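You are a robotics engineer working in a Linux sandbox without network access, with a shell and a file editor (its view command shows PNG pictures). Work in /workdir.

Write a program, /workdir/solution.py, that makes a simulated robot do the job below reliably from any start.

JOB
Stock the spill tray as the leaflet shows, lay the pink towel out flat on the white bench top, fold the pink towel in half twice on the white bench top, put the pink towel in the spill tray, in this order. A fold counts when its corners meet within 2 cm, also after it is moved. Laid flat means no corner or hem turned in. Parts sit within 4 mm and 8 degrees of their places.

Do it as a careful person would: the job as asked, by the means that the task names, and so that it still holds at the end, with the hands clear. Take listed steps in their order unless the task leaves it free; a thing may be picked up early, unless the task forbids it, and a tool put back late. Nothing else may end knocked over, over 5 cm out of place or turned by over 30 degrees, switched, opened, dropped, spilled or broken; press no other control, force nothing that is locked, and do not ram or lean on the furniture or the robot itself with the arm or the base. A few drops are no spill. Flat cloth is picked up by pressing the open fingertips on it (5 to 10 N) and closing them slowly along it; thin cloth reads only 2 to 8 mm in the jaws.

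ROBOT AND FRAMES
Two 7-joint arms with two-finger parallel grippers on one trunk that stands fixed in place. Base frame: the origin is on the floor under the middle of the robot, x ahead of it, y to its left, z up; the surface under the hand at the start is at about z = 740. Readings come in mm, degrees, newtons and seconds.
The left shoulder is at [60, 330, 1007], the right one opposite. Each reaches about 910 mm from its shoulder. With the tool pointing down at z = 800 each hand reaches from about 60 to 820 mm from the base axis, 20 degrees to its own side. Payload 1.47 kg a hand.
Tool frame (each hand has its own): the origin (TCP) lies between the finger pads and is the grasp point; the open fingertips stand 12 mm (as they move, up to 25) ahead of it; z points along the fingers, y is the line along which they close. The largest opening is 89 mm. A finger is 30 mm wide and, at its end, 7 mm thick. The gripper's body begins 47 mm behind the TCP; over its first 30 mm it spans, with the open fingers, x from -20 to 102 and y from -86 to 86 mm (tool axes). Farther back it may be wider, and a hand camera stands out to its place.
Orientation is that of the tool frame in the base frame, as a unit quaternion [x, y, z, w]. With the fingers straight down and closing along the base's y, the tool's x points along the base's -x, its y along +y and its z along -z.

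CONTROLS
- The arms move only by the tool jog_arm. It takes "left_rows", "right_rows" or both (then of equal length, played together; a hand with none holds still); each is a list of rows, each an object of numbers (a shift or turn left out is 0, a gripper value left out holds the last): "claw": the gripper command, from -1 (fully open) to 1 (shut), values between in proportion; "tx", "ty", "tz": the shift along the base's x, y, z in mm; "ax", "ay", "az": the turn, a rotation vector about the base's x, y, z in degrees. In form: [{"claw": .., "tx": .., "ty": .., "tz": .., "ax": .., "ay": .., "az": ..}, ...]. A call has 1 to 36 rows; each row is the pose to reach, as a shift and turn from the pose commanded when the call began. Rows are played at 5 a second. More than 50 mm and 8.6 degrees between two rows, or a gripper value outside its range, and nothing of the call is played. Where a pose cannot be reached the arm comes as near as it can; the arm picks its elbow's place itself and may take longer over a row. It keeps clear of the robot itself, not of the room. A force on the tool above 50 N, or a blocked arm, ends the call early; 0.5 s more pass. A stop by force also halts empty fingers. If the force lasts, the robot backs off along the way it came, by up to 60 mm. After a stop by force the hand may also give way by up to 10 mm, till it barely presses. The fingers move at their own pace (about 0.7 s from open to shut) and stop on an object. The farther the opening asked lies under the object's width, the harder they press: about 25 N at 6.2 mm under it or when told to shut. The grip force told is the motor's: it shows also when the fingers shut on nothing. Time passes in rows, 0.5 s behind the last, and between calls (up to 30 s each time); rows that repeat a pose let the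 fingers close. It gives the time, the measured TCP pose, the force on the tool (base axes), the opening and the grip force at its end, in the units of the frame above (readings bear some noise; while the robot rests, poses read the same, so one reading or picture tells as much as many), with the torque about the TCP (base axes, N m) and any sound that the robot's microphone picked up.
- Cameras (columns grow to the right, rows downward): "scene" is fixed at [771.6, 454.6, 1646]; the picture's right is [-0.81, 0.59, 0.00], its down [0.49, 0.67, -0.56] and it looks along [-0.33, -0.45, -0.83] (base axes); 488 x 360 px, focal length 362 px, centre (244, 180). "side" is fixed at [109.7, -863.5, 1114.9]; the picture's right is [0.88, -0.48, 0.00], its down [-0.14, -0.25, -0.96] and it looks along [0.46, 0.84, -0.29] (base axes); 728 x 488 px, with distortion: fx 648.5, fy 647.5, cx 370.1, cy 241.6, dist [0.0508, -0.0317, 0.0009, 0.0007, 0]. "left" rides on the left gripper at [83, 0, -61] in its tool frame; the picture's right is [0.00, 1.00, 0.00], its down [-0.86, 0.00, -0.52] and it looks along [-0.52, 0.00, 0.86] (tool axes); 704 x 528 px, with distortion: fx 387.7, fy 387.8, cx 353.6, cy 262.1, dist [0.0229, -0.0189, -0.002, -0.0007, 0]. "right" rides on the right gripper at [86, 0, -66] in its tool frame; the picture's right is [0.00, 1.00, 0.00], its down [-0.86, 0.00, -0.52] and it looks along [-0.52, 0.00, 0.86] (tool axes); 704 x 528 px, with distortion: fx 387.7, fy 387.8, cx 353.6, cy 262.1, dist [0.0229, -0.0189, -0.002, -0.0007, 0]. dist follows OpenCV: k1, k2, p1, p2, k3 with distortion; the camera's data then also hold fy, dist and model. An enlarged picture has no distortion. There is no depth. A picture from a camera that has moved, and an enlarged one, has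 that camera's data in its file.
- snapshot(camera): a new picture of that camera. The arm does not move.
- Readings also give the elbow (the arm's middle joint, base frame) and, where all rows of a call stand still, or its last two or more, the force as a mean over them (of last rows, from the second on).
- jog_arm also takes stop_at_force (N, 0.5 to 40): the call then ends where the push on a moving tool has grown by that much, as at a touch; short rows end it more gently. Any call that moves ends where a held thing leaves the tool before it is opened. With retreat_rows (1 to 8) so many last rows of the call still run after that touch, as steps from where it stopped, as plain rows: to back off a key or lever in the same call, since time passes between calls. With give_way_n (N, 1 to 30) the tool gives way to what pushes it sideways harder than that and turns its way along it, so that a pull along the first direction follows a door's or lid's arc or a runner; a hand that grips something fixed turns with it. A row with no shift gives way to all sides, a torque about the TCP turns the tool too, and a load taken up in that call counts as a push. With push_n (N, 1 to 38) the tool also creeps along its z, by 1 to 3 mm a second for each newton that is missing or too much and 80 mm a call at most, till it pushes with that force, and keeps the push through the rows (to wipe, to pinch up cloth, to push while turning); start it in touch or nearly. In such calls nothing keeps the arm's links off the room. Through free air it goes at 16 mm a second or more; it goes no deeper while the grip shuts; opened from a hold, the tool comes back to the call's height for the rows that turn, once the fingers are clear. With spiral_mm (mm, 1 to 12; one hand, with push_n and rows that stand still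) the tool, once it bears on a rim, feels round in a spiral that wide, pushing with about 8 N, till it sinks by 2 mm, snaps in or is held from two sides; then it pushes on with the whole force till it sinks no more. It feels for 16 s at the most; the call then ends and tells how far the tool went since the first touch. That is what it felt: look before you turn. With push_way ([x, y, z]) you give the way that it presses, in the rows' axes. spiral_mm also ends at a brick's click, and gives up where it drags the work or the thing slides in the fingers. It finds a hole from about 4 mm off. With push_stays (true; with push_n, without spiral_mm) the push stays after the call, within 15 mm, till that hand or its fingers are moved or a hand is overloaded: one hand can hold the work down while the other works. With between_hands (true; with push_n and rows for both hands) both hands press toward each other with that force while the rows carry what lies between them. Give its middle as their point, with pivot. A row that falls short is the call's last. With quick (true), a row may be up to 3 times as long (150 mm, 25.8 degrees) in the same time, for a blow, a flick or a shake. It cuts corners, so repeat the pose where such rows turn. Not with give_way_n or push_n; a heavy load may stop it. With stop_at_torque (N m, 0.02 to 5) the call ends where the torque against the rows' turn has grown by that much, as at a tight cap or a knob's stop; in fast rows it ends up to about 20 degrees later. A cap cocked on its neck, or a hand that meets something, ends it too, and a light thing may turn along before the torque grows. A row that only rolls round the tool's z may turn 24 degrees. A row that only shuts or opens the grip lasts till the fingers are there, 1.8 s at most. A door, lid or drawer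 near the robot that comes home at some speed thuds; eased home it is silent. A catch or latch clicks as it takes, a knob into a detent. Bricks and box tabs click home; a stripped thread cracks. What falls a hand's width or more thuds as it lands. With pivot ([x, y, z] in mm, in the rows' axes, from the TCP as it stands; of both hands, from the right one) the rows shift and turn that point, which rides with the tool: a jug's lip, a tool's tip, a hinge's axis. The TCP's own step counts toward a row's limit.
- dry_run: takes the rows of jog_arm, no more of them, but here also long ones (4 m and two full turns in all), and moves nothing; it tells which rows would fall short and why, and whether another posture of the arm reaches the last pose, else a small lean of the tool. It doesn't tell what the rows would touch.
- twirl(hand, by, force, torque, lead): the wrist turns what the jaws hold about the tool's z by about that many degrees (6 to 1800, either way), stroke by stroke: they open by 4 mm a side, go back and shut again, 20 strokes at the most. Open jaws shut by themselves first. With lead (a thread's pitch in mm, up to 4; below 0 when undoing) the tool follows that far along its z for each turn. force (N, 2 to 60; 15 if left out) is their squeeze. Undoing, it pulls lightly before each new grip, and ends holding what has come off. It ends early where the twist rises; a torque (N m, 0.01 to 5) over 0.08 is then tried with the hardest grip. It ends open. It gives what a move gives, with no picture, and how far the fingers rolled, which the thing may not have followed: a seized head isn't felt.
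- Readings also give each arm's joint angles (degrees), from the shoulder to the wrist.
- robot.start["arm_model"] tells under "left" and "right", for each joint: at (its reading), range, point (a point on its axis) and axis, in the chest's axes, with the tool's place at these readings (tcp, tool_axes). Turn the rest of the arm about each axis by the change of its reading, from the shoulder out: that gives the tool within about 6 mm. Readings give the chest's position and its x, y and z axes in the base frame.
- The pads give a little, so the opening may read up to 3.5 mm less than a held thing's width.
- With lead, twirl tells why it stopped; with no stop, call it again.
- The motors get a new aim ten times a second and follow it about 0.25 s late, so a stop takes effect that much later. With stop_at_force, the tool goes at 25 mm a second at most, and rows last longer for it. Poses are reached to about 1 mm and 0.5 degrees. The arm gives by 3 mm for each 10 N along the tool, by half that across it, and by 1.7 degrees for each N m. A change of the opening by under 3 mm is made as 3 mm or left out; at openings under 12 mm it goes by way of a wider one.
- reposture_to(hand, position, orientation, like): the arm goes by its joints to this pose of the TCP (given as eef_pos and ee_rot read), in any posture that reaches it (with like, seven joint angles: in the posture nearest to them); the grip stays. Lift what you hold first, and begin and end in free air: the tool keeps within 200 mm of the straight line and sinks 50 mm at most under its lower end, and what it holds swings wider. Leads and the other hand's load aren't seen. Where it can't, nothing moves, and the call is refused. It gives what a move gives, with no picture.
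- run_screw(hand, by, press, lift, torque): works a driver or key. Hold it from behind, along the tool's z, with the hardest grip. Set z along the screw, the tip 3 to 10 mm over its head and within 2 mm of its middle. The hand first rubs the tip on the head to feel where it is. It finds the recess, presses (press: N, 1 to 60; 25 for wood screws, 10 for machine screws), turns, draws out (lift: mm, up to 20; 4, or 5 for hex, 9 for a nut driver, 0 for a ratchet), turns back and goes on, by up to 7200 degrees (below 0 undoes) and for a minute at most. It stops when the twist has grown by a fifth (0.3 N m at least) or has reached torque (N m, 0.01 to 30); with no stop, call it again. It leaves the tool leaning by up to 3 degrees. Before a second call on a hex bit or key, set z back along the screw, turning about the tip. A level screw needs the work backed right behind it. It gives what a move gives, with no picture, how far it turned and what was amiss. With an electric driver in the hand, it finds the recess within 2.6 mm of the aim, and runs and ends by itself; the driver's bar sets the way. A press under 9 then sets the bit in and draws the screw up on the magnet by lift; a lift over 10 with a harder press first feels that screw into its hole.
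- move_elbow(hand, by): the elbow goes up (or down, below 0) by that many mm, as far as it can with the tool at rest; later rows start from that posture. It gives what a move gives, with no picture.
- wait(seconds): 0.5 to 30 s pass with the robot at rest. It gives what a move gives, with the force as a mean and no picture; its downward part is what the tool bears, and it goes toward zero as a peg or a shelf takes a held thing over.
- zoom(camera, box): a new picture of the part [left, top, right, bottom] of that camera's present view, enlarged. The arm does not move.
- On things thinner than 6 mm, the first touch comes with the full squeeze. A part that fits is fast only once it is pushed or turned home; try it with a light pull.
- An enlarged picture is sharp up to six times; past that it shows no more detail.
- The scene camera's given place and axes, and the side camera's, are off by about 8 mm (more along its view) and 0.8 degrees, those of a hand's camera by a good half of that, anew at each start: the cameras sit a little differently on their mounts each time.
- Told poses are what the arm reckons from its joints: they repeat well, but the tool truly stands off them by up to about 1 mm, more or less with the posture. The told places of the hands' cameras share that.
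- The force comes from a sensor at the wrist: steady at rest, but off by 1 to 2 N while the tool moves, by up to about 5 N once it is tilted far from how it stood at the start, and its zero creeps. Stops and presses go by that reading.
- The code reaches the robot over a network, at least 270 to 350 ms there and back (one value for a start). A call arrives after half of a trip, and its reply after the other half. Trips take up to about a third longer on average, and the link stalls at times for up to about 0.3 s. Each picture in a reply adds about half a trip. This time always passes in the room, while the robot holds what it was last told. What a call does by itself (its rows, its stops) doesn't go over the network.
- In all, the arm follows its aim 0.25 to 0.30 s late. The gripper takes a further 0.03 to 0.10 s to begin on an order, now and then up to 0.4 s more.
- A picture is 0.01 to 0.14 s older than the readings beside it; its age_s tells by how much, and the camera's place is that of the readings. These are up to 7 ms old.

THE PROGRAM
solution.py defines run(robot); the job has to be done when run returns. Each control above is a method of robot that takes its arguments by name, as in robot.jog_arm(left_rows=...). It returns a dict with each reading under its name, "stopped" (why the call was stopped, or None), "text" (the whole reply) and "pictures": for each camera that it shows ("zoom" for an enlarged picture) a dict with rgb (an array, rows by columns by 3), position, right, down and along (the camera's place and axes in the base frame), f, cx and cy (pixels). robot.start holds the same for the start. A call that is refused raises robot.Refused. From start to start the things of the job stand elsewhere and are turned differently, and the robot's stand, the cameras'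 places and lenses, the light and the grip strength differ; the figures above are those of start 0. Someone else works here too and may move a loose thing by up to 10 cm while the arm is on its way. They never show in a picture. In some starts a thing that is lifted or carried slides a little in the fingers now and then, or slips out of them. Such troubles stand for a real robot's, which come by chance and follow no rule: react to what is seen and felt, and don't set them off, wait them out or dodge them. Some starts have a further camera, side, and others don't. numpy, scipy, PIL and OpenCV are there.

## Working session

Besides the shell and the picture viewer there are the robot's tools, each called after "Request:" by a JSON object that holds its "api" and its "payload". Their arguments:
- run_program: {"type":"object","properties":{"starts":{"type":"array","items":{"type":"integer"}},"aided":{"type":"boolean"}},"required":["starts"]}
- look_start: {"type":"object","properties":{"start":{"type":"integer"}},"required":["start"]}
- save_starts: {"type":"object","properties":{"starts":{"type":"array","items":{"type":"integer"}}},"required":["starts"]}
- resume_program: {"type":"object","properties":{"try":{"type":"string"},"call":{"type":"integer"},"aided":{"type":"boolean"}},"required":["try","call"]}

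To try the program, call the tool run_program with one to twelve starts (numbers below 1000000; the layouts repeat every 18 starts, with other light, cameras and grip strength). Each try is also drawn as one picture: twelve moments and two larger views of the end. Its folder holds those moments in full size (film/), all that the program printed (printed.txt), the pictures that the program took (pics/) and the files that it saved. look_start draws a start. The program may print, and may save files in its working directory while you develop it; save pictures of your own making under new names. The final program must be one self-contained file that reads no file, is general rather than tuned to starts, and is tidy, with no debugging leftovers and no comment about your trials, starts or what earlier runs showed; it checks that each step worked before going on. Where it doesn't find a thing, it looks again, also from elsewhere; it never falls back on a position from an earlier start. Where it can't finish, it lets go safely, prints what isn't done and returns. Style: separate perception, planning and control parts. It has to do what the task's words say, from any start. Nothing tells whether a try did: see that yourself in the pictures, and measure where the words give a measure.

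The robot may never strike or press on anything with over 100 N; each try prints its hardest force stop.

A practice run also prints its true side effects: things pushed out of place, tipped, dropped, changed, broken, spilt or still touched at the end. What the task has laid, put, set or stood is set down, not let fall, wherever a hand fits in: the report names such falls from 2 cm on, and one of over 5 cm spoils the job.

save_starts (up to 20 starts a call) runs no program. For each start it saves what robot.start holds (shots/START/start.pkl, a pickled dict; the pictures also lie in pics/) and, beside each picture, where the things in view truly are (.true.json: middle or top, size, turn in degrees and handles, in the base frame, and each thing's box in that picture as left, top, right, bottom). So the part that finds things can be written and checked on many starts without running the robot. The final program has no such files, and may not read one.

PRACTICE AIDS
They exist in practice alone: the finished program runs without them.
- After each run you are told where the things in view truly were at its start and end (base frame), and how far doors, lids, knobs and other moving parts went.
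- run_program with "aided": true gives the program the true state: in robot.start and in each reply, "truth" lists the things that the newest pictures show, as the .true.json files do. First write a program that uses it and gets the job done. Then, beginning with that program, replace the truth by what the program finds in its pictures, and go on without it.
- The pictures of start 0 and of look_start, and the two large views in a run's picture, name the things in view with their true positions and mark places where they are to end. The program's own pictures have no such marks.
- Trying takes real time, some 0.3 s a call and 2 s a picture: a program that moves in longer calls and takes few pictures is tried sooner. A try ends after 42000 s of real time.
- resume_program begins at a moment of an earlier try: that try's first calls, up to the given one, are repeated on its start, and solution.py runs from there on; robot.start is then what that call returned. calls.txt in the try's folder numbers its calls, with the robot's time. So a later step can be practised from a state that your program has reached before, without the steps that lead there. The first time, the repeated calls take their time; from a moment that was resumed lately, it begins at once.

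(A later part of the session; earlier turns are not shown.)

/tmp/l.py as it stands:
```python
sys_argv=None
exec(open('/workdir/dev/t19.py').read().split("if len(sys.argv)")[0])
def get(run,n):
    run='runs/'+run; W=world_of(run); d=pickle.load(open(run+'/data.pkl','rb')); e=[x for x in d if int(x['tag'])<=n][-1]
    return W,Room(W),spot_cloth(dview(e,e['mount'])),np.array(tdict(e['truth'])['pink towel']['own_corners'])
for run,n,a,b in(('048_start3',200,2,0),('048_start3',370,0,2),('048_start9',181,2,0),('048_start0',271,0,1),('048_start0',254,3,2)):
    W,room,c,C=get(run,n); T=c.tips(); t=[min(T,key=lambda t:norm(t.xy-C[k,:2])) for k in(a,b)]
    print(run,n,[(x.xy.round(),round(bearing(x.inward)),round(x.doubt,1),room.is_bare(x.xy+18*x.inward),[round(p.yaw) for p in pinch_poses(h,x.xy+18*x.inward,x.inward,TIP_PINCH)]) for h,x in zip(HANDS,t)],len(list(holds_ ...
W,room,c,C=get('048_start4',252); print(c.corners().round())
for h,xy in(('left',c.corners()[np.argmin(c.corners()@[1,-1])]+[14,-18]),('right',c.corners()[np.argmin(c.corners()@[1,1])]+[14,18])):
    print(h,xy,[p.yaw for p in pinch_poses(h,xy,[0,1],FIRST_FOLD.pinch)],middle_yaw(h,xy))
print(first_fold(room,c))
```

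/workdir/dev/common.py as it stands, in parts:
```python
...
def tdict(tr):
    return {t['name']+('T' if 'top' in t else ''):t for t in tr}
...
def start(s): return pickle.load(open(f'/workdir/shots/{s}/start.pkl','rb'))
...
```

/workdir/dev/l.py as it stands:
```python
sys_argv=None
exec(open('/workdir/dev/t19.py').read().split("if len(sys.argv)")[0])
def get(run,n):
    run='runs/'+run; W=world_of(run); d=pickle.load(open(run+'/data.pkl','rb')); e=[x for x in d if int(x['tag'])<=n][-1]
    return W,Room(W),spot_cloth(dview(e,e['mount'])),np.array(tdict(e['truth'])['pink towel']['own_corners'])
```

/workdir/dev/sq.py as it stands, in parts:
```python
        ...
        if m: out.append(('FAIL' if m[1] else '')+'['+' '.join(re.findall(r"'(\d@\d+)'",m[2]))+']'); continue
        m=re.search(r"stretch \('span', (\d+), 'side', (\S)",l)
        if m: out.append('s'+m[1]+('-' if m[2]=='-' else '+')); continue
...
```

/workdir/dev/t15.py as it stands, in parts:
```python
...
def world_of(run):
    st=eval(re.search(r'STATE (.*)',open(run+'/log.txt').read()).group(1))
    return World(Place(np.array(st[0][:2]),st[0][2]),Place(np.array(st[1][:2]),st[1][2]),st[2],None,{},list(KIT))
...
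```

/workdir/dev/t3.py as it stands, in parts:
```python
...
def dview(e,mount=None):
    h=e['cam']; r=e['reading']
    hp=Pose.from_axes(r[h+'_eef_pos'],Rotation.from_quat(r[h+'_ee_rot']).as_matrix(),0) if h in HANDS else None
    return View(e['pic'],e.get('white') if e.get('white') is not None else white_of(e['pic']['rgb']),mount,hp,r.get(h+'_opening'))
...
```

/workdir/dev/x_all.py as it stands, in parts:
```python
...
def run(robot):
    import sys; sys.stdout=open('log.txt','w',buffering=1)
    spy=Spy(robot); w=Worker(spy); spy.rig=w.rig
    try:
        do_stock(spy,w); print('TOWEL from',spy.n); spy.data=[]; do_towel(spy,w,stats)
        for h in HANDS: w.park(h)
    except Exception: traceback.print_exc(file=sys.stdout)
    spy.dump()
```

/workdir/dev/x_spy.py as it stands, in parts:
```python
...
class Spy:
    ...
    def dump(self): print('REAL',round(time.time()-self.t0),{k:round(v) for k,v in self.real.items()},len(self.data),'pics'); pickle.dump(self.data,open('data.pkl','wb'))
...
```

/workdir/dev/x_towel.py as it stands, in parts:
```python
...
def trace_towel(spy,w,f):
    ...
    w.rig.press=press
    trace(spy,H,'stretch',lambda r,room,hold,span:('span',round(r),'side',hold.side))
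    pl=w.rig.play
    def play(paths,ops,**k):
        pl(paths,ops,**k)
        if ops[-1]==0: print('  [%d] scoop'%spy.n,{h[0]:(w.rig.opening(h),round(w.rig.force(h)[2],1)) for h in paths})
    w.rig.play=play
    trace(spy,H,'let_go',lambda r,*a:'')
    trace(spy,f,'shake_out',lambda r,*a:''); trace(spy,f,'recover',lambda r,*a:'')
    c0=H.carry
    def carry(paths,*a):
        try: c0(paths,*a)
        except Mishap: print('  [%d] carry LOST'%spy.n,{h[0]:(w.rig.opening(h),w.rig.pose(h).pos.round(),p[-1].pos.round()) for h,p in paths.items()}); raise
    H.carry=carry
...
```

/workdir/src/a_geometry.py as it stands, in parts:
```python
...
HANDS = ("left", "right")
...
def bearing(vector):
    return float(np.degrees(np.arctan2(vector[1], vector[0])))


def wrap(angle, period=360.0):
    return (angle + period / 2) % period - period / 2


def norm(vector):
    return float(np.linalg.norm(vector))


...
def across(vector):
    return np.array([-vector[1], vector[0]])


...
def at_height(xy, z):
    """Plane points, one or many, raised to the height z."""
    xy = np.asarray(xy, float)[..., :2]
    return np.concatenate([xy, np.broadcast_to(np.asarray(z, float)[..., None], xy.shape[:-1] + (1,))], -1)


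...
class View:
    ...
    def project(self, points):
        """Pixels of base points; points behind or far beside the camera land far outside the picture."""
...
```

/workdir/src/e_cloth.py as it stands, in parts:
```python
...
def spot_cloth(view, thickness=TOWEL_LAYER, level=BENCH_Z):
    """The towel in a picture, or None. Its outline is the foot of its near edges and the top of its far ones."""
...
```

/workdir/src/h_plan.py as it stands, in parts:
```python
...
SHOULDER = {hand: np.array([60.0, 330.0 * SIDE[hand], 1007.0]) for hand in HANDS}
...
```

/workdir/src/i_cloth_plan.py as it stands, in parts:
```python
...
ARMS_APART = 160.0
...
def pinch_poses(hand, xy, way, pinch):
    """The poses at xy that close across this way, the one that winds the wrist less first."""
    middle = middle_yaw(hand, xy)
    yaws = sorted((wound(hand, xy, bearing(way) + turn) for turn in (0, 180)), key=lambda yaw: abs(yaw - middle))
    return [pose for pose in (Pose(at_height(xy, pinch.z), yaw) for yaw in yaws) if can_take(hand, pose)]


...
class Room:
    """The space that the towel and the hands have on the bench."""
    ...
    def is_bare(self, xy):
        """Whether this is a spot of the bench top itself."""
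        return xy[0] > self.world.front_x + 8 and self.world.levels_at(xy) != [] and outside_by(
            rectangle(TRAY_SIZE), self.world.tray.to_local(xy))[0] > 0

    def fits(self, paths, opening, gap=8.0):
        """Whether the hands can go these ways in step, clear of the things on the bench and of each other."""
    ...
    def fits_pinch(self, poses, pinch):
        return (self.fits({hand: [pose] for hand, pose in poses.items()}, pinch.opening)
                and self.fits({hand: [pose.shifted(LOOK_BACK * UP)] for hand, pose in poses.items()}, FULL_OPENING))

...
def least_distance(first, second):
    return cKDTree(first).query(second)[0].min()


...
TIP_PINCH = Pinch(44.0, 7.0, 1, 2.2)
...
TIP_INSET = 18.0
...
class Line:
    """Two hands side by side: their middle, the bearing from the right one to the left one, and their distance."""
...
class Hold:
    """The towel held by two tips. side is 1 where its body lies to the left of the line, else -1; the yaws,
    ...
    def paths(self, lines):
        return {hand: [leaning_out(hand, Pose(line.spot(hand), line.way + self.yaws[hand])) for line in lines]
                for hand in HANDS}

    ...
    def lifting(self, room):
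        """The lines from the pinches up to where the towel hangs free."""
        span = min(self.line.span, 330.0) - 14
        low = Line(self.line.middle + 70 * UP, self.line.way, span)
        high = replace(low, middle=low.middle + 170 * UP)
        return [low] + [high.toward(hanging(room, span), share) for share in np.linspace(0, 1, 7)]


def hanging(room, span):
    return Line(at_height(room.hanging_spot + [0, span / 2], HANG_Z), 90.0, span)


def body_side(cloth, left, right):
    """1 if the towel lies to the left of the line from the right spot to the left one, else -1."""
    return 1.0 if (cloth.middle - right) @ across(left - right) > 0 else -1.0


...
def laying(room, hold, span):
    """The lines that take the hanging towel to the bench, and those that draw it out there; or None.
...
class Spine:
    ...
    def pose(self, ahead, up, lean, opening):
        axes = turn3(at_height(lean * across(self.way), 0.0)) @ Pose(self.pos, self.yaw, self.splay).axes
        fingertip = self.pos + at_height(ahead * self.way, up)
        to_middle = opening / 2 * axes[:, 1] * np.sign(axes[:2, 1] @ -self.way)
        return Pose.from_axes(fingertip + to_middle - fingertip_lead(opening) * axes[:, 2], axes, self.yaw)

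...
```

```bash
cd /workdir; python dev/sq.py '070_*'
```

```text
8: @200:.37 [3@19 2@16] s336- @232:1.01(m7,6,9 d2.4) [3@139 2@135] 
   @249 f1 372,136,375,140 m7,9,10 [[12,11],[3,8]] [1@108 2@13] 
   @272 f2 188,138,176,130 m16,6,0 [[8,5],[7,1],[-4,-4]]z[0,7,16,28]max14 
   @297 f2 187,120,184,127 m22,6,5 [[9,0],[5,-11],[-12,-13]]z[0,7,17,27]max24well-12[-12.-2.] DONE
12: @184:.34 TRAIL @202:.48 TRAIL @222:.34 [3@83 2@21] s240+ @244:.58 [3@83 1@18] s366+ @271:.40 TRAIL @291:.25 TRAIL @311:.19 TRAIL @331:.31 TRAIL @351:.36 TRAIL @371:.38 [0@18 2@15] s370+ @400:.53 TRAIL @418:.54 TRAIL @438:.40 TRAIL @458:.35 TRAIL @478:.37 TRAIL <run_path>.Trouble: the towel would not lie as it should
13: @175:.39 TRAIL @193:.41 [3@17 1@12] s442- @228:.58 [2@19 1@8] s249+ @249:1.01(m4,6,5 d1.3) [0@17 1@18] s340- @271:1.02(m4,8,3 d2.0) [0@143 1@140] 
   @288 f1 374,124,392,115 m26,14,4 [[4,22],[-11,33]] TRAIL @306:.42 [0@15 2@32] s433+ @340:.56 TRAIL @358:.43 TRAIL @376:.40 [0@16 3@12] LOSTr @394:.40 TRAIL @414:.37 [2@15 3@2] s349- @437:.93 [2@19 3@16] s332- @458:1.01(m5,12,1 d2.4) [2@143 3@140] 
   @475 f1 369,129,392,119 m22,21,6 [[18,31],[-1,21]] TRAIL <run_path>.Trouble: the towel would not lie as it should
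14: @189:.33 TRAIL @209:.39 [2@12 0@17] s442+ @244:.60 [3@20 0@13] s222+ @264:.70 TRAIL @282:.43 [2@12 0@14] s442- @317:.59 [3@19 0@14] s237+ @337:1.00(m5,5,0 d1.4) TRAIL @355:.51 [2@17 0@15] s442+ @390:.63 [3@20 0@16] s241+ @410:1.01(m2,5,4 d2.0) [2@17 1@17] s247- @431:.79 [2@15 0@19] s442- @466:.60 [3@19 0@7] s244+ @486:1.01(m3,5,1 d1.8) TRAIL @504:.48 TRAIL @522:.53 TRAIL <run_path>.Trouble: the towel would not lie as it should
15: @218:.29 TRAIL @238:.37 [2@8 3@35] s415- @270:.45 TRAIL @288:.37 [2@11 0@16] s442+ @323:.63 [3@19 0@17] s238+ @343:1.02(m3,4,2 d1.4) [2@16 1@18] s246- @364:.81 [2@16 0@50] s397- @394:.58 [3@20 0@47] s254+ @415:.81 TRAIL @433:.39 [2@7 0@17] s442+ @468:.48 TRAIL @486:.42 [2@17 0@15] s442+ @521:.62 TRAIL @539:.58 [0@14 2@57] s360- @565:.41 TRAIL <run_path>.Trouble: the towel would not lie as it should
16: @209:.37 TRAIL @229:.28 [2@15 0@33] s351- @252:.94(m72,30,25 d2.8) [1@20 0@19] s337+ @274:1.03(m1,8,0 d2.2) [2@136 3@136] 
   @291 f1 379,116,401,99 m42,26,0 [[18,31],[-24,32]] TRAIL @309:.44 [0@7 1@15] s341- @333:.46 TRAIL @351:.48 TRAIL @371:.48 [1@15 0@14] s339- @393:.94(m37,28,4 d2.1) [2@19 3@19] s338+ @415:1.03(m3,7,5 d2.5) [1@137 0@138] 
   @432 f1 379,130,369,137 m11,13,5 [[-1,4],[10,3]] [0@119 0@15] 
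   @455 f2 180,139,176,141 m16,8,2 [[3,11],[-1,17],[-17,17]]z[0,6,19,24]max24 
   @480 f2 176,125,197,118 m24,7,3 [[3,2],[-11,7],[-30,12]]z[0,9,15,22]max34well-8[-11.7.] DONE
17: @203:.31 TRAIL @217:.37 TRAIL @237:.38 TRAIL @255:.39 TRAIL @275:.40 TRAIL @295:.52 [0@19 1@18] s333+ @318:.55 TRAIL @336:.28 TRAIL @356:.38 TRAIL @374:.53 TRAIL @394:.45 [0@18 3@27] s360- @429:.68 [0@20 1@17] s331+ @450:1.01(m6,11,7 d2.8) [3@139 2@140] 
   @467 f1 372,131,374,136 m10,10,11 [[5,13],[-5,15]] [1@118 2@15] 
   @490 f2 169,135,191,134 m23,8,3 [[12,-6],[13,-11],[-6,-22]]z[0,4,15,28]max24 <run_path>.Trouble: the towel would not lie as it should
18: @216:.34 [3@21 2@14] s332- @246:1.01(m2,10,7 d2.6) [3@142 2@138] 
   @263 f1 385,130,371,126 m15,17,1 [[2,14],[-12,12]] [3@111 1@117] s341+ @287:.49 [0@3 2@10] s349- @312:.49 TRAIL @330:.37 [3@13 2@14] s340- @358:.54 [0@2 2@12] s352- @381:.62 TRAIL @399:.45 [2@19 0@14] s442- @434:.59 [3@21 0@6] s241+ @454:1.01(m7,8,1 d1.9) TRAIL @472:.47 [2@16 0@14] s442+ @507:.49 [3@22 0@12] s232+ @527:.99(m11,6,10 d1.6) TRAIL @545:.45 [2@12 0@16] s442+ <run_path>.Trouble: the towel would not lie as it should
19: @202:.35 TRAIL @220:.51 [3@17 2@17] s333- @249:1.01(m3,13,1 d2.3) [3@142 2@139] 
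   @266 f1 370,135,372,138 m9,11,11 [[11,14],[6,14]] [1@109 2@12] 
   @289 f2 175,143,179,140 m17,8,8 [[13,2],[13,-10],[1,-19]]z[0,5,11,28]max24 
   @315 f2 176,121,191,127 m21,8,2 [[16,-10],[-1,-11],[-10,-16]]z[0,6,12,27]max26well-12[10.-3.] DONE
20: @213:.31 TRAIL @231:.37 TRAIL @251:.51 TRAIL @269:.39 [1@17 2@52] s381- @300:.50 TRAIL @318:.46 TRAIL @336:.44 TRAIL @356:.47 TRAIL @374:.45 [2@19 0@16] s442+ @409:.59 TRAIL @427:.47 [2@20 0@5] s442- @462:.59 [3@20 0@6] s243+ @482:1.01(m9,7,5 d1.6) [1@136 0@136] Refused: row 1 steps farther than a row can; nothing moved
21: @163:.35 [3@20 1@17] s448+ @207:.59 TRAIL @225:.70 [3@21 1@14] s442- @260:.58 [2@19 1@10] s242+ @280:1.00(m7,6,4 d1.7) [0@17 1@19] s338- @302:1.01(m3,8,1 d2.3) [0@143 1@140] 
   @319 f1 376,123,393,108 m33,21,8 [[9,22],[-11,27]] TRAIL @339:.32 TRAIL @359:.38 TRAIL @379:.40 [1@19 3@74] LOST @404:.37 [3@106 2@13] s378- @430:.66 TRAIL @448:.48 TRAIL @466:.46 [2@23 0@17] s442+ @501:.51 TRAIL <run_path>.Trouble: the towel would not lie as it should
23: @177:.30 TRAIL @195:.57 [2@13 0@18] s442+ @230:.46 [3@20 0@14] s228+ @250:.93 [2@14 1@21] s239- @271:.67 [3@19 1@16] s388+ @302:.61 TRAIL @320:.45 TRAIL @338:.36 TRAIL @358:.37 TRAIL @378:.46 [2@99 0@20] s361- @402:.65 [2@131 3@19] s352+ @425:.78 [1@17 0@17] s342- @447:.96(m39,12,19 d4.8) [1@17 0@14] s334- @468:1.02(m3,10,1 d2.1) [1@139 0@140] 
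   @485 f1 373,126,378,137 m15,14,11 [[11,16],[-14,17]] [3@110 0@12] <run_path>.Trouble: the towel would not lie as it should
```

```bash
cd /workdir && cat dev/obs.py; cat dev/t15.py | head -20; grep -h "follow_end\|held \[" runs/070_start{8,16,17,19,23}/log.txt
```

```text
"""obs.py cols RUN[:first-last] ... : the towel from above at each observation, with true corners and takes"""
import sys,re,os
exec(open('/workdir/dev/t3.py').read().split("if __name__")[0])
ims=[]
for a in sys.argv[2:]:
    run,_,rng=a.partition(':'); lo,hi=map(int,(rng or '0-99999').split('-'))
    d=pickle.load(open(f'/workdir/runs/{run}/data.pkl','rb')); log=open(f'/workdir/runs/{run}/log.txt').read()
    for n in re.findall(r'\[(\d+) t\d+\] observe',log):
        if not lo<=int(n)<=hi: continue
        e=[x for x in d if int(x['tag'])<=int(n) and x['cam'] in HANDS][-1]; v=dview(e,e['mount']); t=tdict(e['truth']).get('pink towel')
        if not t: continue
        m=np.array(t['centre'][:2]); S=260; k=float(os.environ.get("K",0.42)); g=np.arange(-S,S,1/k); X,Y=np.meshgrid(-g,-g,indexing='ij')
        P=np.stack([X+m[0],Y+m[1],np.full(X.shape,746.)],-1); im=sample(v.rgb,v.project(P))[...,::-1].copy()
        im=np.clip((im.astype(float)-40)*1.35,0,255).astype(np.uint8)
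        px=lambda p:(int((m[1]-p[1]+S)*k),int((m[0]-p[0]+S)*k))
        for i,c in enumerate(t['own_corners']): cv2.circle(im,px(c),2,(255,0,0),-1); cv2.putText(im,str(i),px(c),0,0.45,(255,0,0),1)
        for p in re.findall(r'\[%s\] AIM (.*)'%n,log):
            for q in eval(p): cv2.drawMarker(im,px(q),(0,160,0),cv2.MARKER_CROSS,12,2)
        cv2.putText(im,f"{run.split(chr(116))[-1]}:{n}",(3,14),0,0.5,(0,110,255),2); ims.append(im)
c=int(sys.argv[1]); ims+=[np.zeros_like(ims[0])]*(-len(ims)%c)
cv2.imwrite('/workdir/view/a.png',np.vstack([np.hstack(ims[i:i+c]) for i in range(0,len(ims),c)]))
exec(open('/workdir/dev/t3.py').read().split("if __name__")[0])
import re,time
def world_of(run):
    st=eval(re.search(r'STATE (.*)',open(run+'/log.txt').read()).group(1))
    return World(Place(np.array(st[0][:2]),st[0][2]),Place(np.array(st[1][:2]),st[1][2]),st[2],None,{},list(KIT))
def rect_cloth(m,size,yaw):
    o=along_outline(Place(np.array(m,float),yaw).to_base(rectangle(size)),2.0)[0]; return Cloth(o,np.ones(len(o),bool))
if __name__=='__main__':
  for run in sorted(glob.glob('runs/027_start*'))+['runs/026_start%d'%k for k in (1,3,4,6,12)]:
    d=pickle.load(open(f'{run}/data.pkl','rb')); e=d[-2]; v=dview(e,e['mount']); C=np.array(tdict(e['truth'])['pink towel']['own_corners'])
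    W=world_of(run); c=spot_cloth(v); t0=time.time(); room=Room(W); h=choose_hold(room,c,[])
    wh=lambda p:'%d@%d'%(np.linalg.norm(C[:,:2]-p[:2],axis=1).argmin(),np.linalg.norm(C[:,:2]-p[:2],axis=1).min())
    out=[run[-7:],W.front_x,h and ([wh(p.pos) for p in h.pinches.values()],round(h.line.span),round(h.line.way),h.side),'%.1fs'%(time.time()-t0)]
    if h:
      for side in (1,-1):
        hh=replace(h,side=side,yaws={'left':180-45*side-(0 if side>0 else 0)-90*0+(0 if side>0 else -180),'right':45*side-360+(0 if side>0 else 180)}) if side!=h.side else h
        for span in (226,326):
            a,b=laying(room,hh,span); out.append((side,span,a[-1].way,round(norm((a[-1].middle-b[-1].middle)[:2])),b[-1].middle[:2].round().astype(int).tolist()))
      m=b[-1].middle[:2]+hh.side*across(heading(b[-1].way))*125
      p1=first_fold(room,rect_cloth(m,(376,276),b[-1].way))
  [259 t556] follow_end ([-18.0, -151.0], [[11, 19], [19, 23]])
   held [[10, 20], [19, 23], [-22, 14], [-28, 7]] laid [[11, 44], [19, 49], [18, 46], [8, 40]]
   held [[-189, -73], [-198, -73], [-193, -62], [-176, -60]] laid [[-189, -73], [-198, -73], [-193, -62], [-177, -61]]
  [442 t1018] follow_end ([-14.0, -140.0], [[15, 15], [18, 25]])
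   held [[15, 14], [18, 23], [-26, 23], [-30, 23]] laid [[16, 15], [19, 25], [15, 32], [-1, 31]]
   held [[-199, -52], [-202, -55], [-188, -59], [-169, -64]] laid [[-199, -52], [-202, -55], [-188, -59], [-169, -64]]
  [477 t1063] follow_end ([-22.0, -138.0], [[7, 23], [20, 19]])
   held [[7, 23], [20, 19], [-22, 24], [-36, -1]] laid [[8, 22], [20, 16], [21, 10], [2, -1]]
   held [[-190, -78], [-202, -76], [-191, -66], [-174, -63]] laid [[-190, -78], [-202, -76], [-191, -66], [-174, -63]]
  [276 t568] follow_end ([-3.0, -146.0], [[14, 17], [26, 22]])
   held [[14, 17], [26, 22], [-20, 18], [-28, 9]] laid [[20, 0], [33, 2], [33, -10], [21, -19]]
   held [[-187, -72], [-202, -63], [-186, -61], [-178, -56]] laid [[-187, -72], [-203, -62], [-186, -61], [-178, -56]]
  [495 t1132] follow_end ([-23.0, -142.0], [[3, 34], [21, 21]])
   held [[3, 34], [21, 21], [-20, 16], [-28, 10]] laid [[7, 24], [24, 11], [15, -1], [10, -4]]
```

```bash
cd /workdir && K=0.4 python dev/obs.py 9 070_start12 070_start17:0-440 070_start20:0-470 070_start15:0-540
```

```text
(no output)
```

View /workdir/view/a.png

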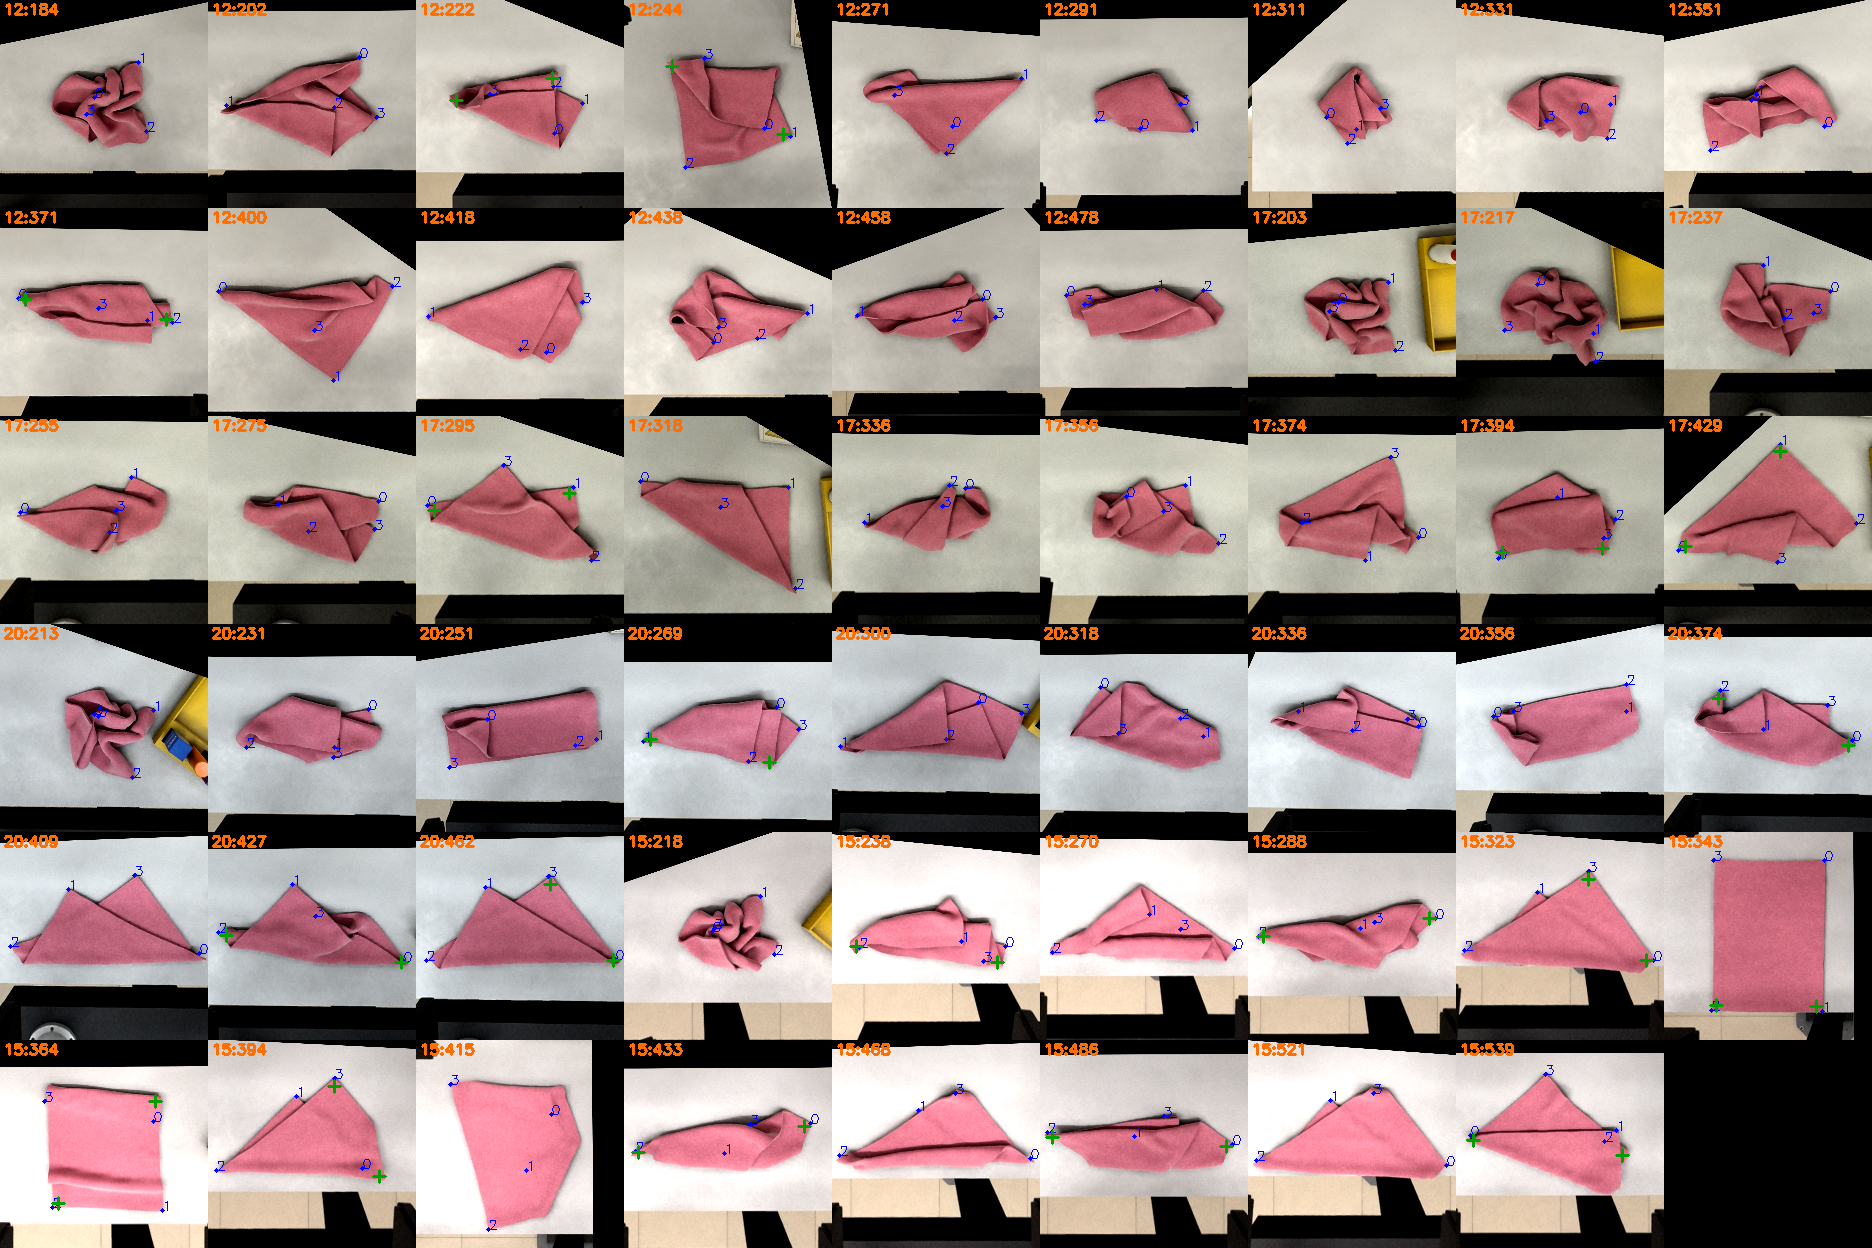

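```bash
cd /workdir && cat > dev/why.py <<'EOF'
import sys,os; os.chdir('/workdir'); pats=sys.argv[1:]
exec(open('dev/l.py').read())
def reasons(room,cloth,tips):
    spots = {hand: tip.xy + TIP_INSET * tip.inward for hand, tip in tips.items()}
    if not all(room.is_bare(s) for s in spots.values()): return 'notbare'
    between = spots["left"] - spots["right"]
    line = Line(at_height((spots["left"] + spots["right"]) / 2, TIP_PINCH.z), 90 + wrap(bearing(between) - 90), norm(between))
    side = body_side(cloth, spots["left"], spots["right"]); diagonals = {"right": 45 * side, "left": 180 - 45 * side}; out=[]
    if least_distance(*[np.linspace(SHOULDER[h][:2],spots[h],20) for h in HANDS])<ARMS_APART: return 'arms%d'%least_distance(*[np.linspace(SHOULDER[h][:2],spots[h],20) for h in HANDS])
    for poses in itertools.product(*(pinch_poses(hand, spots[hand], tips[hand].inward, TIP_PINCH) for hand in HANDS)):
        pinches = dict(zip(HANDS, poses))
        hold = Hold(pinches, line, side, {hand: pose.yaw - line.way + wrap(line.way + diagonals[hand] - bearing(tips[hand].inward)) for hand, pose in pinches.items()})
        lines = hold.lifting(room) + [hanging(room, 420.0)]
        out.append('pinch' if not room.fits_pinch(pinches, TIP_PINCH) else 'lift' if not room.fits(hold.paths(lines), 10.0) else 'lay' if not all(laying(room, hold, span) for span in (230.0, 340.0, 450.0)) else 'OK')
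    return ','.join(out) or 'reach'
def one(run):
    W=world_of(run); d=pickle.load(open(run+'/data.pkl','rb')); log=open(run+'/log.txt').read(); room=Room(W); res=[]
    for m in re.finditer(r'\[(\d+) t\d+\] observe f0.*\n(.*)',log):
        n=int(m[1])
        if 'AIM' in m[2]: continue
        e=[x for x in d if int(x['tag'])<=n][-1]; c=spot_cloth(dview(e,e['mount'])); C=np.array(tdict(e['truth'])['pink towel']['own_corners'])
        T={}
        for t in c.tips():
            k=np.linalg.norm(C[:,:2]-t.xy,axis=1)
            if k.min()<12 and np.sort(k)[1]>35: T[k.argmin()]=t
        for a in T:
            b=(a+1)%4
            if b in T:
                tips=sorted((T[a],T[b]),key=lambda t:-t.xy[1])
                res.append('%s:%d c%.2f %d-%d dbt %.1f %.1f d%d %s %s | %s'%(run.split('start')[1],n,c.cover,a,b,T[a].doubt,T[b].doubt,norm(T[a].xy-T[b].xy),np.array([t.xy for t in tips]).astype(int).tolist(),*[reasons(room,c,dict(zip(HANDS,o))) for o in (tips,tips[::-1])]))
    return res
from multiprocessing import Pool
for r in Pool(4).map(one,sorted(r for p in pats for r in glob.glob('runs/'+p))): print(*r,sep='\n',end='\n' if r else '')
EOF
nproc; time python dev/why.py '070_*'
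```

```text
2
12:202 c0.48 3-0 dbt 1.0 1.6 d155 [[500, 83], [350, 42]] arms95 | arms71
12:271 c0.40 1-2 dbt 3.1 2.6 d269 [[357, 142], [547, -48]] OK,lift,lift,lift | arms20
12:291 c0.25 1-2 dbt 1.5 1.7 d243 [[411, 398], [384, 156]] pinch,pinch | arms9
12:400 c0.53 0-1 dbt 2.9 1.8 d363 [[519, 371], [302, 79]] lay,lift,OK,lift | arms17
12:400 c0.53 1-2 dbt 1.8 1.2 d275 [[302, 79], [536, -66]] OK,lift,lift,lift | arms29
13:175 c0.39 2-3 dbt 4.0 1.6 d298 [[424, 163], [373, -130]] OK,lift,lift,lift | arms15
13:175 c0.39 1-2 dbt 2.4 4.0 d151 [[522, -106], [373, -130]] arms104 | arms46
13:340 c0.56 3-0 dbt 1.9 1.9 d280 [[219, 369], [478, 262]] reach | arms20
13:340 c0.56 0-1 dbt 1.9 4.0 d359 [[219, 369], [432, 80]] reach | arms15
14:189 c0.33 1-2 dbt 2.9 1.9 d144 [[321, 15], [464, 0]] arms95 | arms67
14:264 c0.70 3-0 dbt 0.4 2.6 d249 [[684, 251], [701, 2]] reach | arms10
14:264 c0.70 2-3 dbt 0.9 0.4 d367 [[317, 251], [684, 251]] reach | arms52
14:337 c1.00 0-1 dbt 0.8 1.4 d372 [[693, -21], [321, -22]] pinch | arms159
14:337 c1.00 3-0 dbt 0.6 0.8 d271 [[697, 250], [693, -21]] pinch,OK,pinch,lay | arms8
14:337 c1.00 2-3 dbt 0.8 0.6 d375 [[321, 256], [697, 250]] reach | arms47
14:337 c1.00 1-2 dbt 1.4 0.8 d279 [[321, 256], [321, -22]] OK | arms12
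14:486 c1.01 0-1 dbt 0.1 1.1 d377 [[316, -16], [694, -17]] pinch,pinch,pinch,pinch | pinch
14:486 c1.01 3-0 dbt 0.3 0.1 d273 [[694, 256], [694, -17]] pinch,pinch,pinch,pinch | arms10
14:486 c1.01 2-3 dbt 1.8 0.3 d372 [[321, 260], [694, 256]] reach | arms46
14:486 c1.01 1-2 dbt 1.1 1.8 d277 [[321, 260], [316, -16]] OK | arms12
14:504 c0.48 0-1 dbt 1.7 3.2 d363 [[470, 415], [426, 55]] OK,OK | arms20
15:415 c0.81 2-3 dbt 1.9 1.9 d376 [[696, 242], [332, 147]] arms143 | arms158
15:521 c0.62 0-1 dbt 1.7 5.0 d333 [[509, 242], [348, -49]] OK,OK,OK,OK | arms11
16:209 c0.37 2-3 dbt 2.4 3.4 d282 [[299, 223], [260, -56]] OK,lift | arms6
16:209 c0.37 1-2 dbt 2.9 2.4 d137 [[397, -48], [260, -56]] arms97 | arms81
17:203 c0.31 1-2 dbt 2.5 0.9 d169 [[454, -54], [285, -70]] arms113 | arms77
17:217 c0.37 2-3 dbt 1.6 3.7 d238 [[281, 128], [205, -97]] notbare | notbare
17:237 c0.38 0-1 dbt 0.9 2.6 d179 [[484, 325], [419, 157]] pinch,pinch,pinch,pinch | arms15
17:275 c0.40 3-0 dbt 10.3 2.7 d80 [[345, 106], [425, 95]] arms62 | arms23
17:318 c0.55 0-1 dbt 2.3 1.9 d367 [[552, 320], [538, -46]] OK,OK,lay,lay | arms17
17:336 c0.28 1-2 dbt 3.2 3.6 d237 [[392, 397], [488, 180]] lift,lift,pinch,pinch | arms7
17:336 c0.28 0-1 dbt 2.5 3.2 d274 [[392, 397], [485, 139]] OK,lay | arms18
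17:356 c0.38 1-2 dbt 1.5 4.0 d168 [[499, 215], [352, 134]] arms102 | arms61
17:374 c0.53 0-1 dbt 2.1 2.7 d142 [[307, 201], [363, 69]] arms130 | arms13
17:374 c0.53 3-0 dbt 1.9 2.1 d211 [[562, 139], [363, 69]] arms120 | arms87
18:381 c0.62 1-2 dbt 3.7 1.3 d265 [[568, 38], [318, -53]] OK | arms65
18:454 c1.01 0-1 dbt 0.6 1.9 d377 [[692, -32], [315, -40]] reach | arms150
18:454 c1.01 3-0 dbt 0.9 0.6 d274 [[683, 241], [692, -32]] pinch,OK,pinch,lay | arms12
18:454 c1.01 2-3 dbt 1.0 0.9 d368 [[683, 241], [314, 236]] arms62 | reach
18:454 c1.01 1-2 dbt 1.9 1.0 d276 [[314, 236], [315, -40]] OK | arms11
18:527 c0.99 0-1 dbt 1.0 1.6 d364 [[321, -42], [686, -45]] arms152 | reach
18:527 c0.99 3-0 dbt 0.4 1.0 d275 [[688, 229], [686, -45]] pinch,OK,pinch,lay | arms10
18:527 c0.99 2-3 dbt 0.6 0.4 d374 [[313, 236], [688, 229]] reach | arms59
18:527 c0.99 1-2 dbt 1.6 0.6 d278 [[313, 236], [321, -42]] OK | arms10
19:202 c0.35 2-3 dbt 0.9 1.6 d270 [[366, 121], [333, -146]] pinch | arms7
19:202 c0.35 1-2 dbt 3.8 0.9 d151 [[483, -128], [333, -146]] arms113 | arms45
20:213 c0.31 1-2 dbt 3.5 2.1 d178 [[292, -48], [462, -101]] arms121 | arms73
20:409 c0.59 1-2 dbt 1.8 1.6 d206 [[314, 426], [460, 279]] reach | arms12
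20:409 c0.59 2-3 dbt 1.6 2.1 d360 [[314, 426], [493, 113]] OK,OK,lay,lay | arms19
21:207 c0.59 3-0 dbt 3.2 1.1 d273 [[307, 429], [513, 249]] reach | arms10
21:207 c0.59 2-3 dbt 1.7 3.2 d365 [[307, 429], [498, 117]] lay,lay,OK,OK | arms16
21:448 c0.48 1-2 dbt 4.7 0.7 d265 [[388, 394], [524, 166]] lay,lay,OK,OK | arms9
21:448 c0.48 0-1 dbt 1.9 4.7 d364 [[388, 394], [481, 42]] lay,lay,OK,OK | arms18
21:501 c0.51 3-0 dbt 1.5 3.2 d153 [[234, 84], [291, -57]] arms139 | arms10
21:501 c0.51 0-1 dbt 3.2 1.2 d367 [[481, 256], [291, -57]] OK | arms12
23:177 c0.30 1-2 dbt 2.0 0.9 d166 [[557, -48], [395, -83]] arms108 | arms50
23:302 c0.61 0-1 dbt 1.4 3.5 d376 [[625, 234], [356, -27]] OK | arms14
23:302 c0.61 3-0 dbt 2.4 1.4 d276 [[417, 415], [625, 234]] reach | arms14
real	0m3.097s
user	0m4.555s
sys	0m0.600s
```

```bash
cd /workdir && cat > dev/mkset.py <<'EOF'
"""collect the unfolded observations of runs into dev/sets/<batch>.pkl (small)"""
import sys,os; os.chdir('/workdir'); pats=sys.argv[1:]
exec(open('dev/l.py').read()); os.makedirs('dev/sets',exist_ok=True)
for run in sorted(r for p in pats for r in glob.glob('runs/'+p)):
    d=pickle.load(open(run+'/data.pkl','rb')); log=open(run+'/log.txt').read(); out=[]; last=log.find('TOWEL from')
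    for m in re.finditer(r'\[(\d+) t\d+\] observe f0',log):
        n=int(m[1]); e=dict([x for x in d if int(x['tag'])<=n][-1]); before=log[last:m.start()]; last=m.end()
        sp=re.findall(r"'span', (\d+)",before)
        e['how']='trail' if 'shake_out' in before or 'recover' in before else 's'+sp[-1] if sp else 'start'
        e['pic']=dict(e['pic'],rgb=cv2.imencode('.jpg',e['pic']['rgb'][...,::-1],[1,97,cv2.IMWRITE_JPEG_SAMPLING_FACTOR,cv2.IMWRITE_JPEG_SAMPLING_FACTOR_444])[1]); e['run']=run; out.append(e)
    pickle.dump(out,open('dev/sets/'+run[5:]+'.pkl','wb'))
EOF
python dev/mkset.py '070_*'; du -sh dev/sets
cat > dev/ds.py <<'EOF'
import sys,os; os.chdir('/workdir')
exec(open('dev/l.py').read())
DS=[]
for f in sorted(glob.glob('dev/sets/*.pkl')):
    for e in pickle.load(open(f,'rb')):
        e['pic']['rgb']=cv2.imdecode(e['pic']['rgb'],1)[...,::-1].copy(); e['view']=dview(e,e['mount']); e['cloth']=spot_cloth(e['view'])
        e['C']=np.array(tdict(e['truth'])['pink towel']['own_corners']); e['name']=e['run'].split('start')[1]+':'+e['tag']; DS.append(e)
def label(e,t):
    k=np.linalg.norm(e['C'][:,:2]-t.xy,axis=1); return int(k.argmin()) if k.min()<14 else -1
EOF
cat > /tmp/t.py <<'EOF'
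exec(open('/workdir/dev/ds.py').read())
import random; random.seed(1)
T=[(e,t) for e in DS if e['cloth'].cover<0.9 for t in e['cloth'].tips()]
for lo,hi in ((0,1),(1,1.5),(1.5,2),(2,2.5),(2.5,3),(3,4),(4,5),(5,7),(7,99)):
    L=[label(e,t)>=0 for e,t in T if lo<=t.doubt<hi]; print(lo,hi,sum(L),len(L)-sum(L))
ims=[]
for want in (True,False):
    S=[(e,t) for e,t in T if (label(e,t)>=0)==want and t.doubt<4]; random.shuffle(S)
    for e,t in S[:48]:
        g=np.arange(150)/2.0; U,V=np.meshgrid(g-12,g-37,indexing='ij'); P=t.xy+U[...,None]*t.inward+V[...,None]*across(t.inward)
        im=cv2.remap(e['view'].rgb,e['view'].project(at_height(P,744.)).astype(np.float32),None,cv2.INTER_CUBIC)[...,::-1].copy()
        cv2.putText(im,'%.1f %s'%(t.doubt,e['name']),(2,12),0,0.4,(0,120,0) if want else (0,0,255),1); ims.append(im)
cv2.imwrite('view/a.png',np.vstack([np.hstack(ims[i:i+12]) for i in range(0,96,12)]))
EOF
python /tmp/t.py
```

```text
18M	dev/sets
0 1 29 7
1 1.5 29 9
1.5 2 50 8
2 2.5 44 15
2.5 3 35 19
3 4 43 43
4 5 13 24
5 7 15 74
7 99 3 118
```

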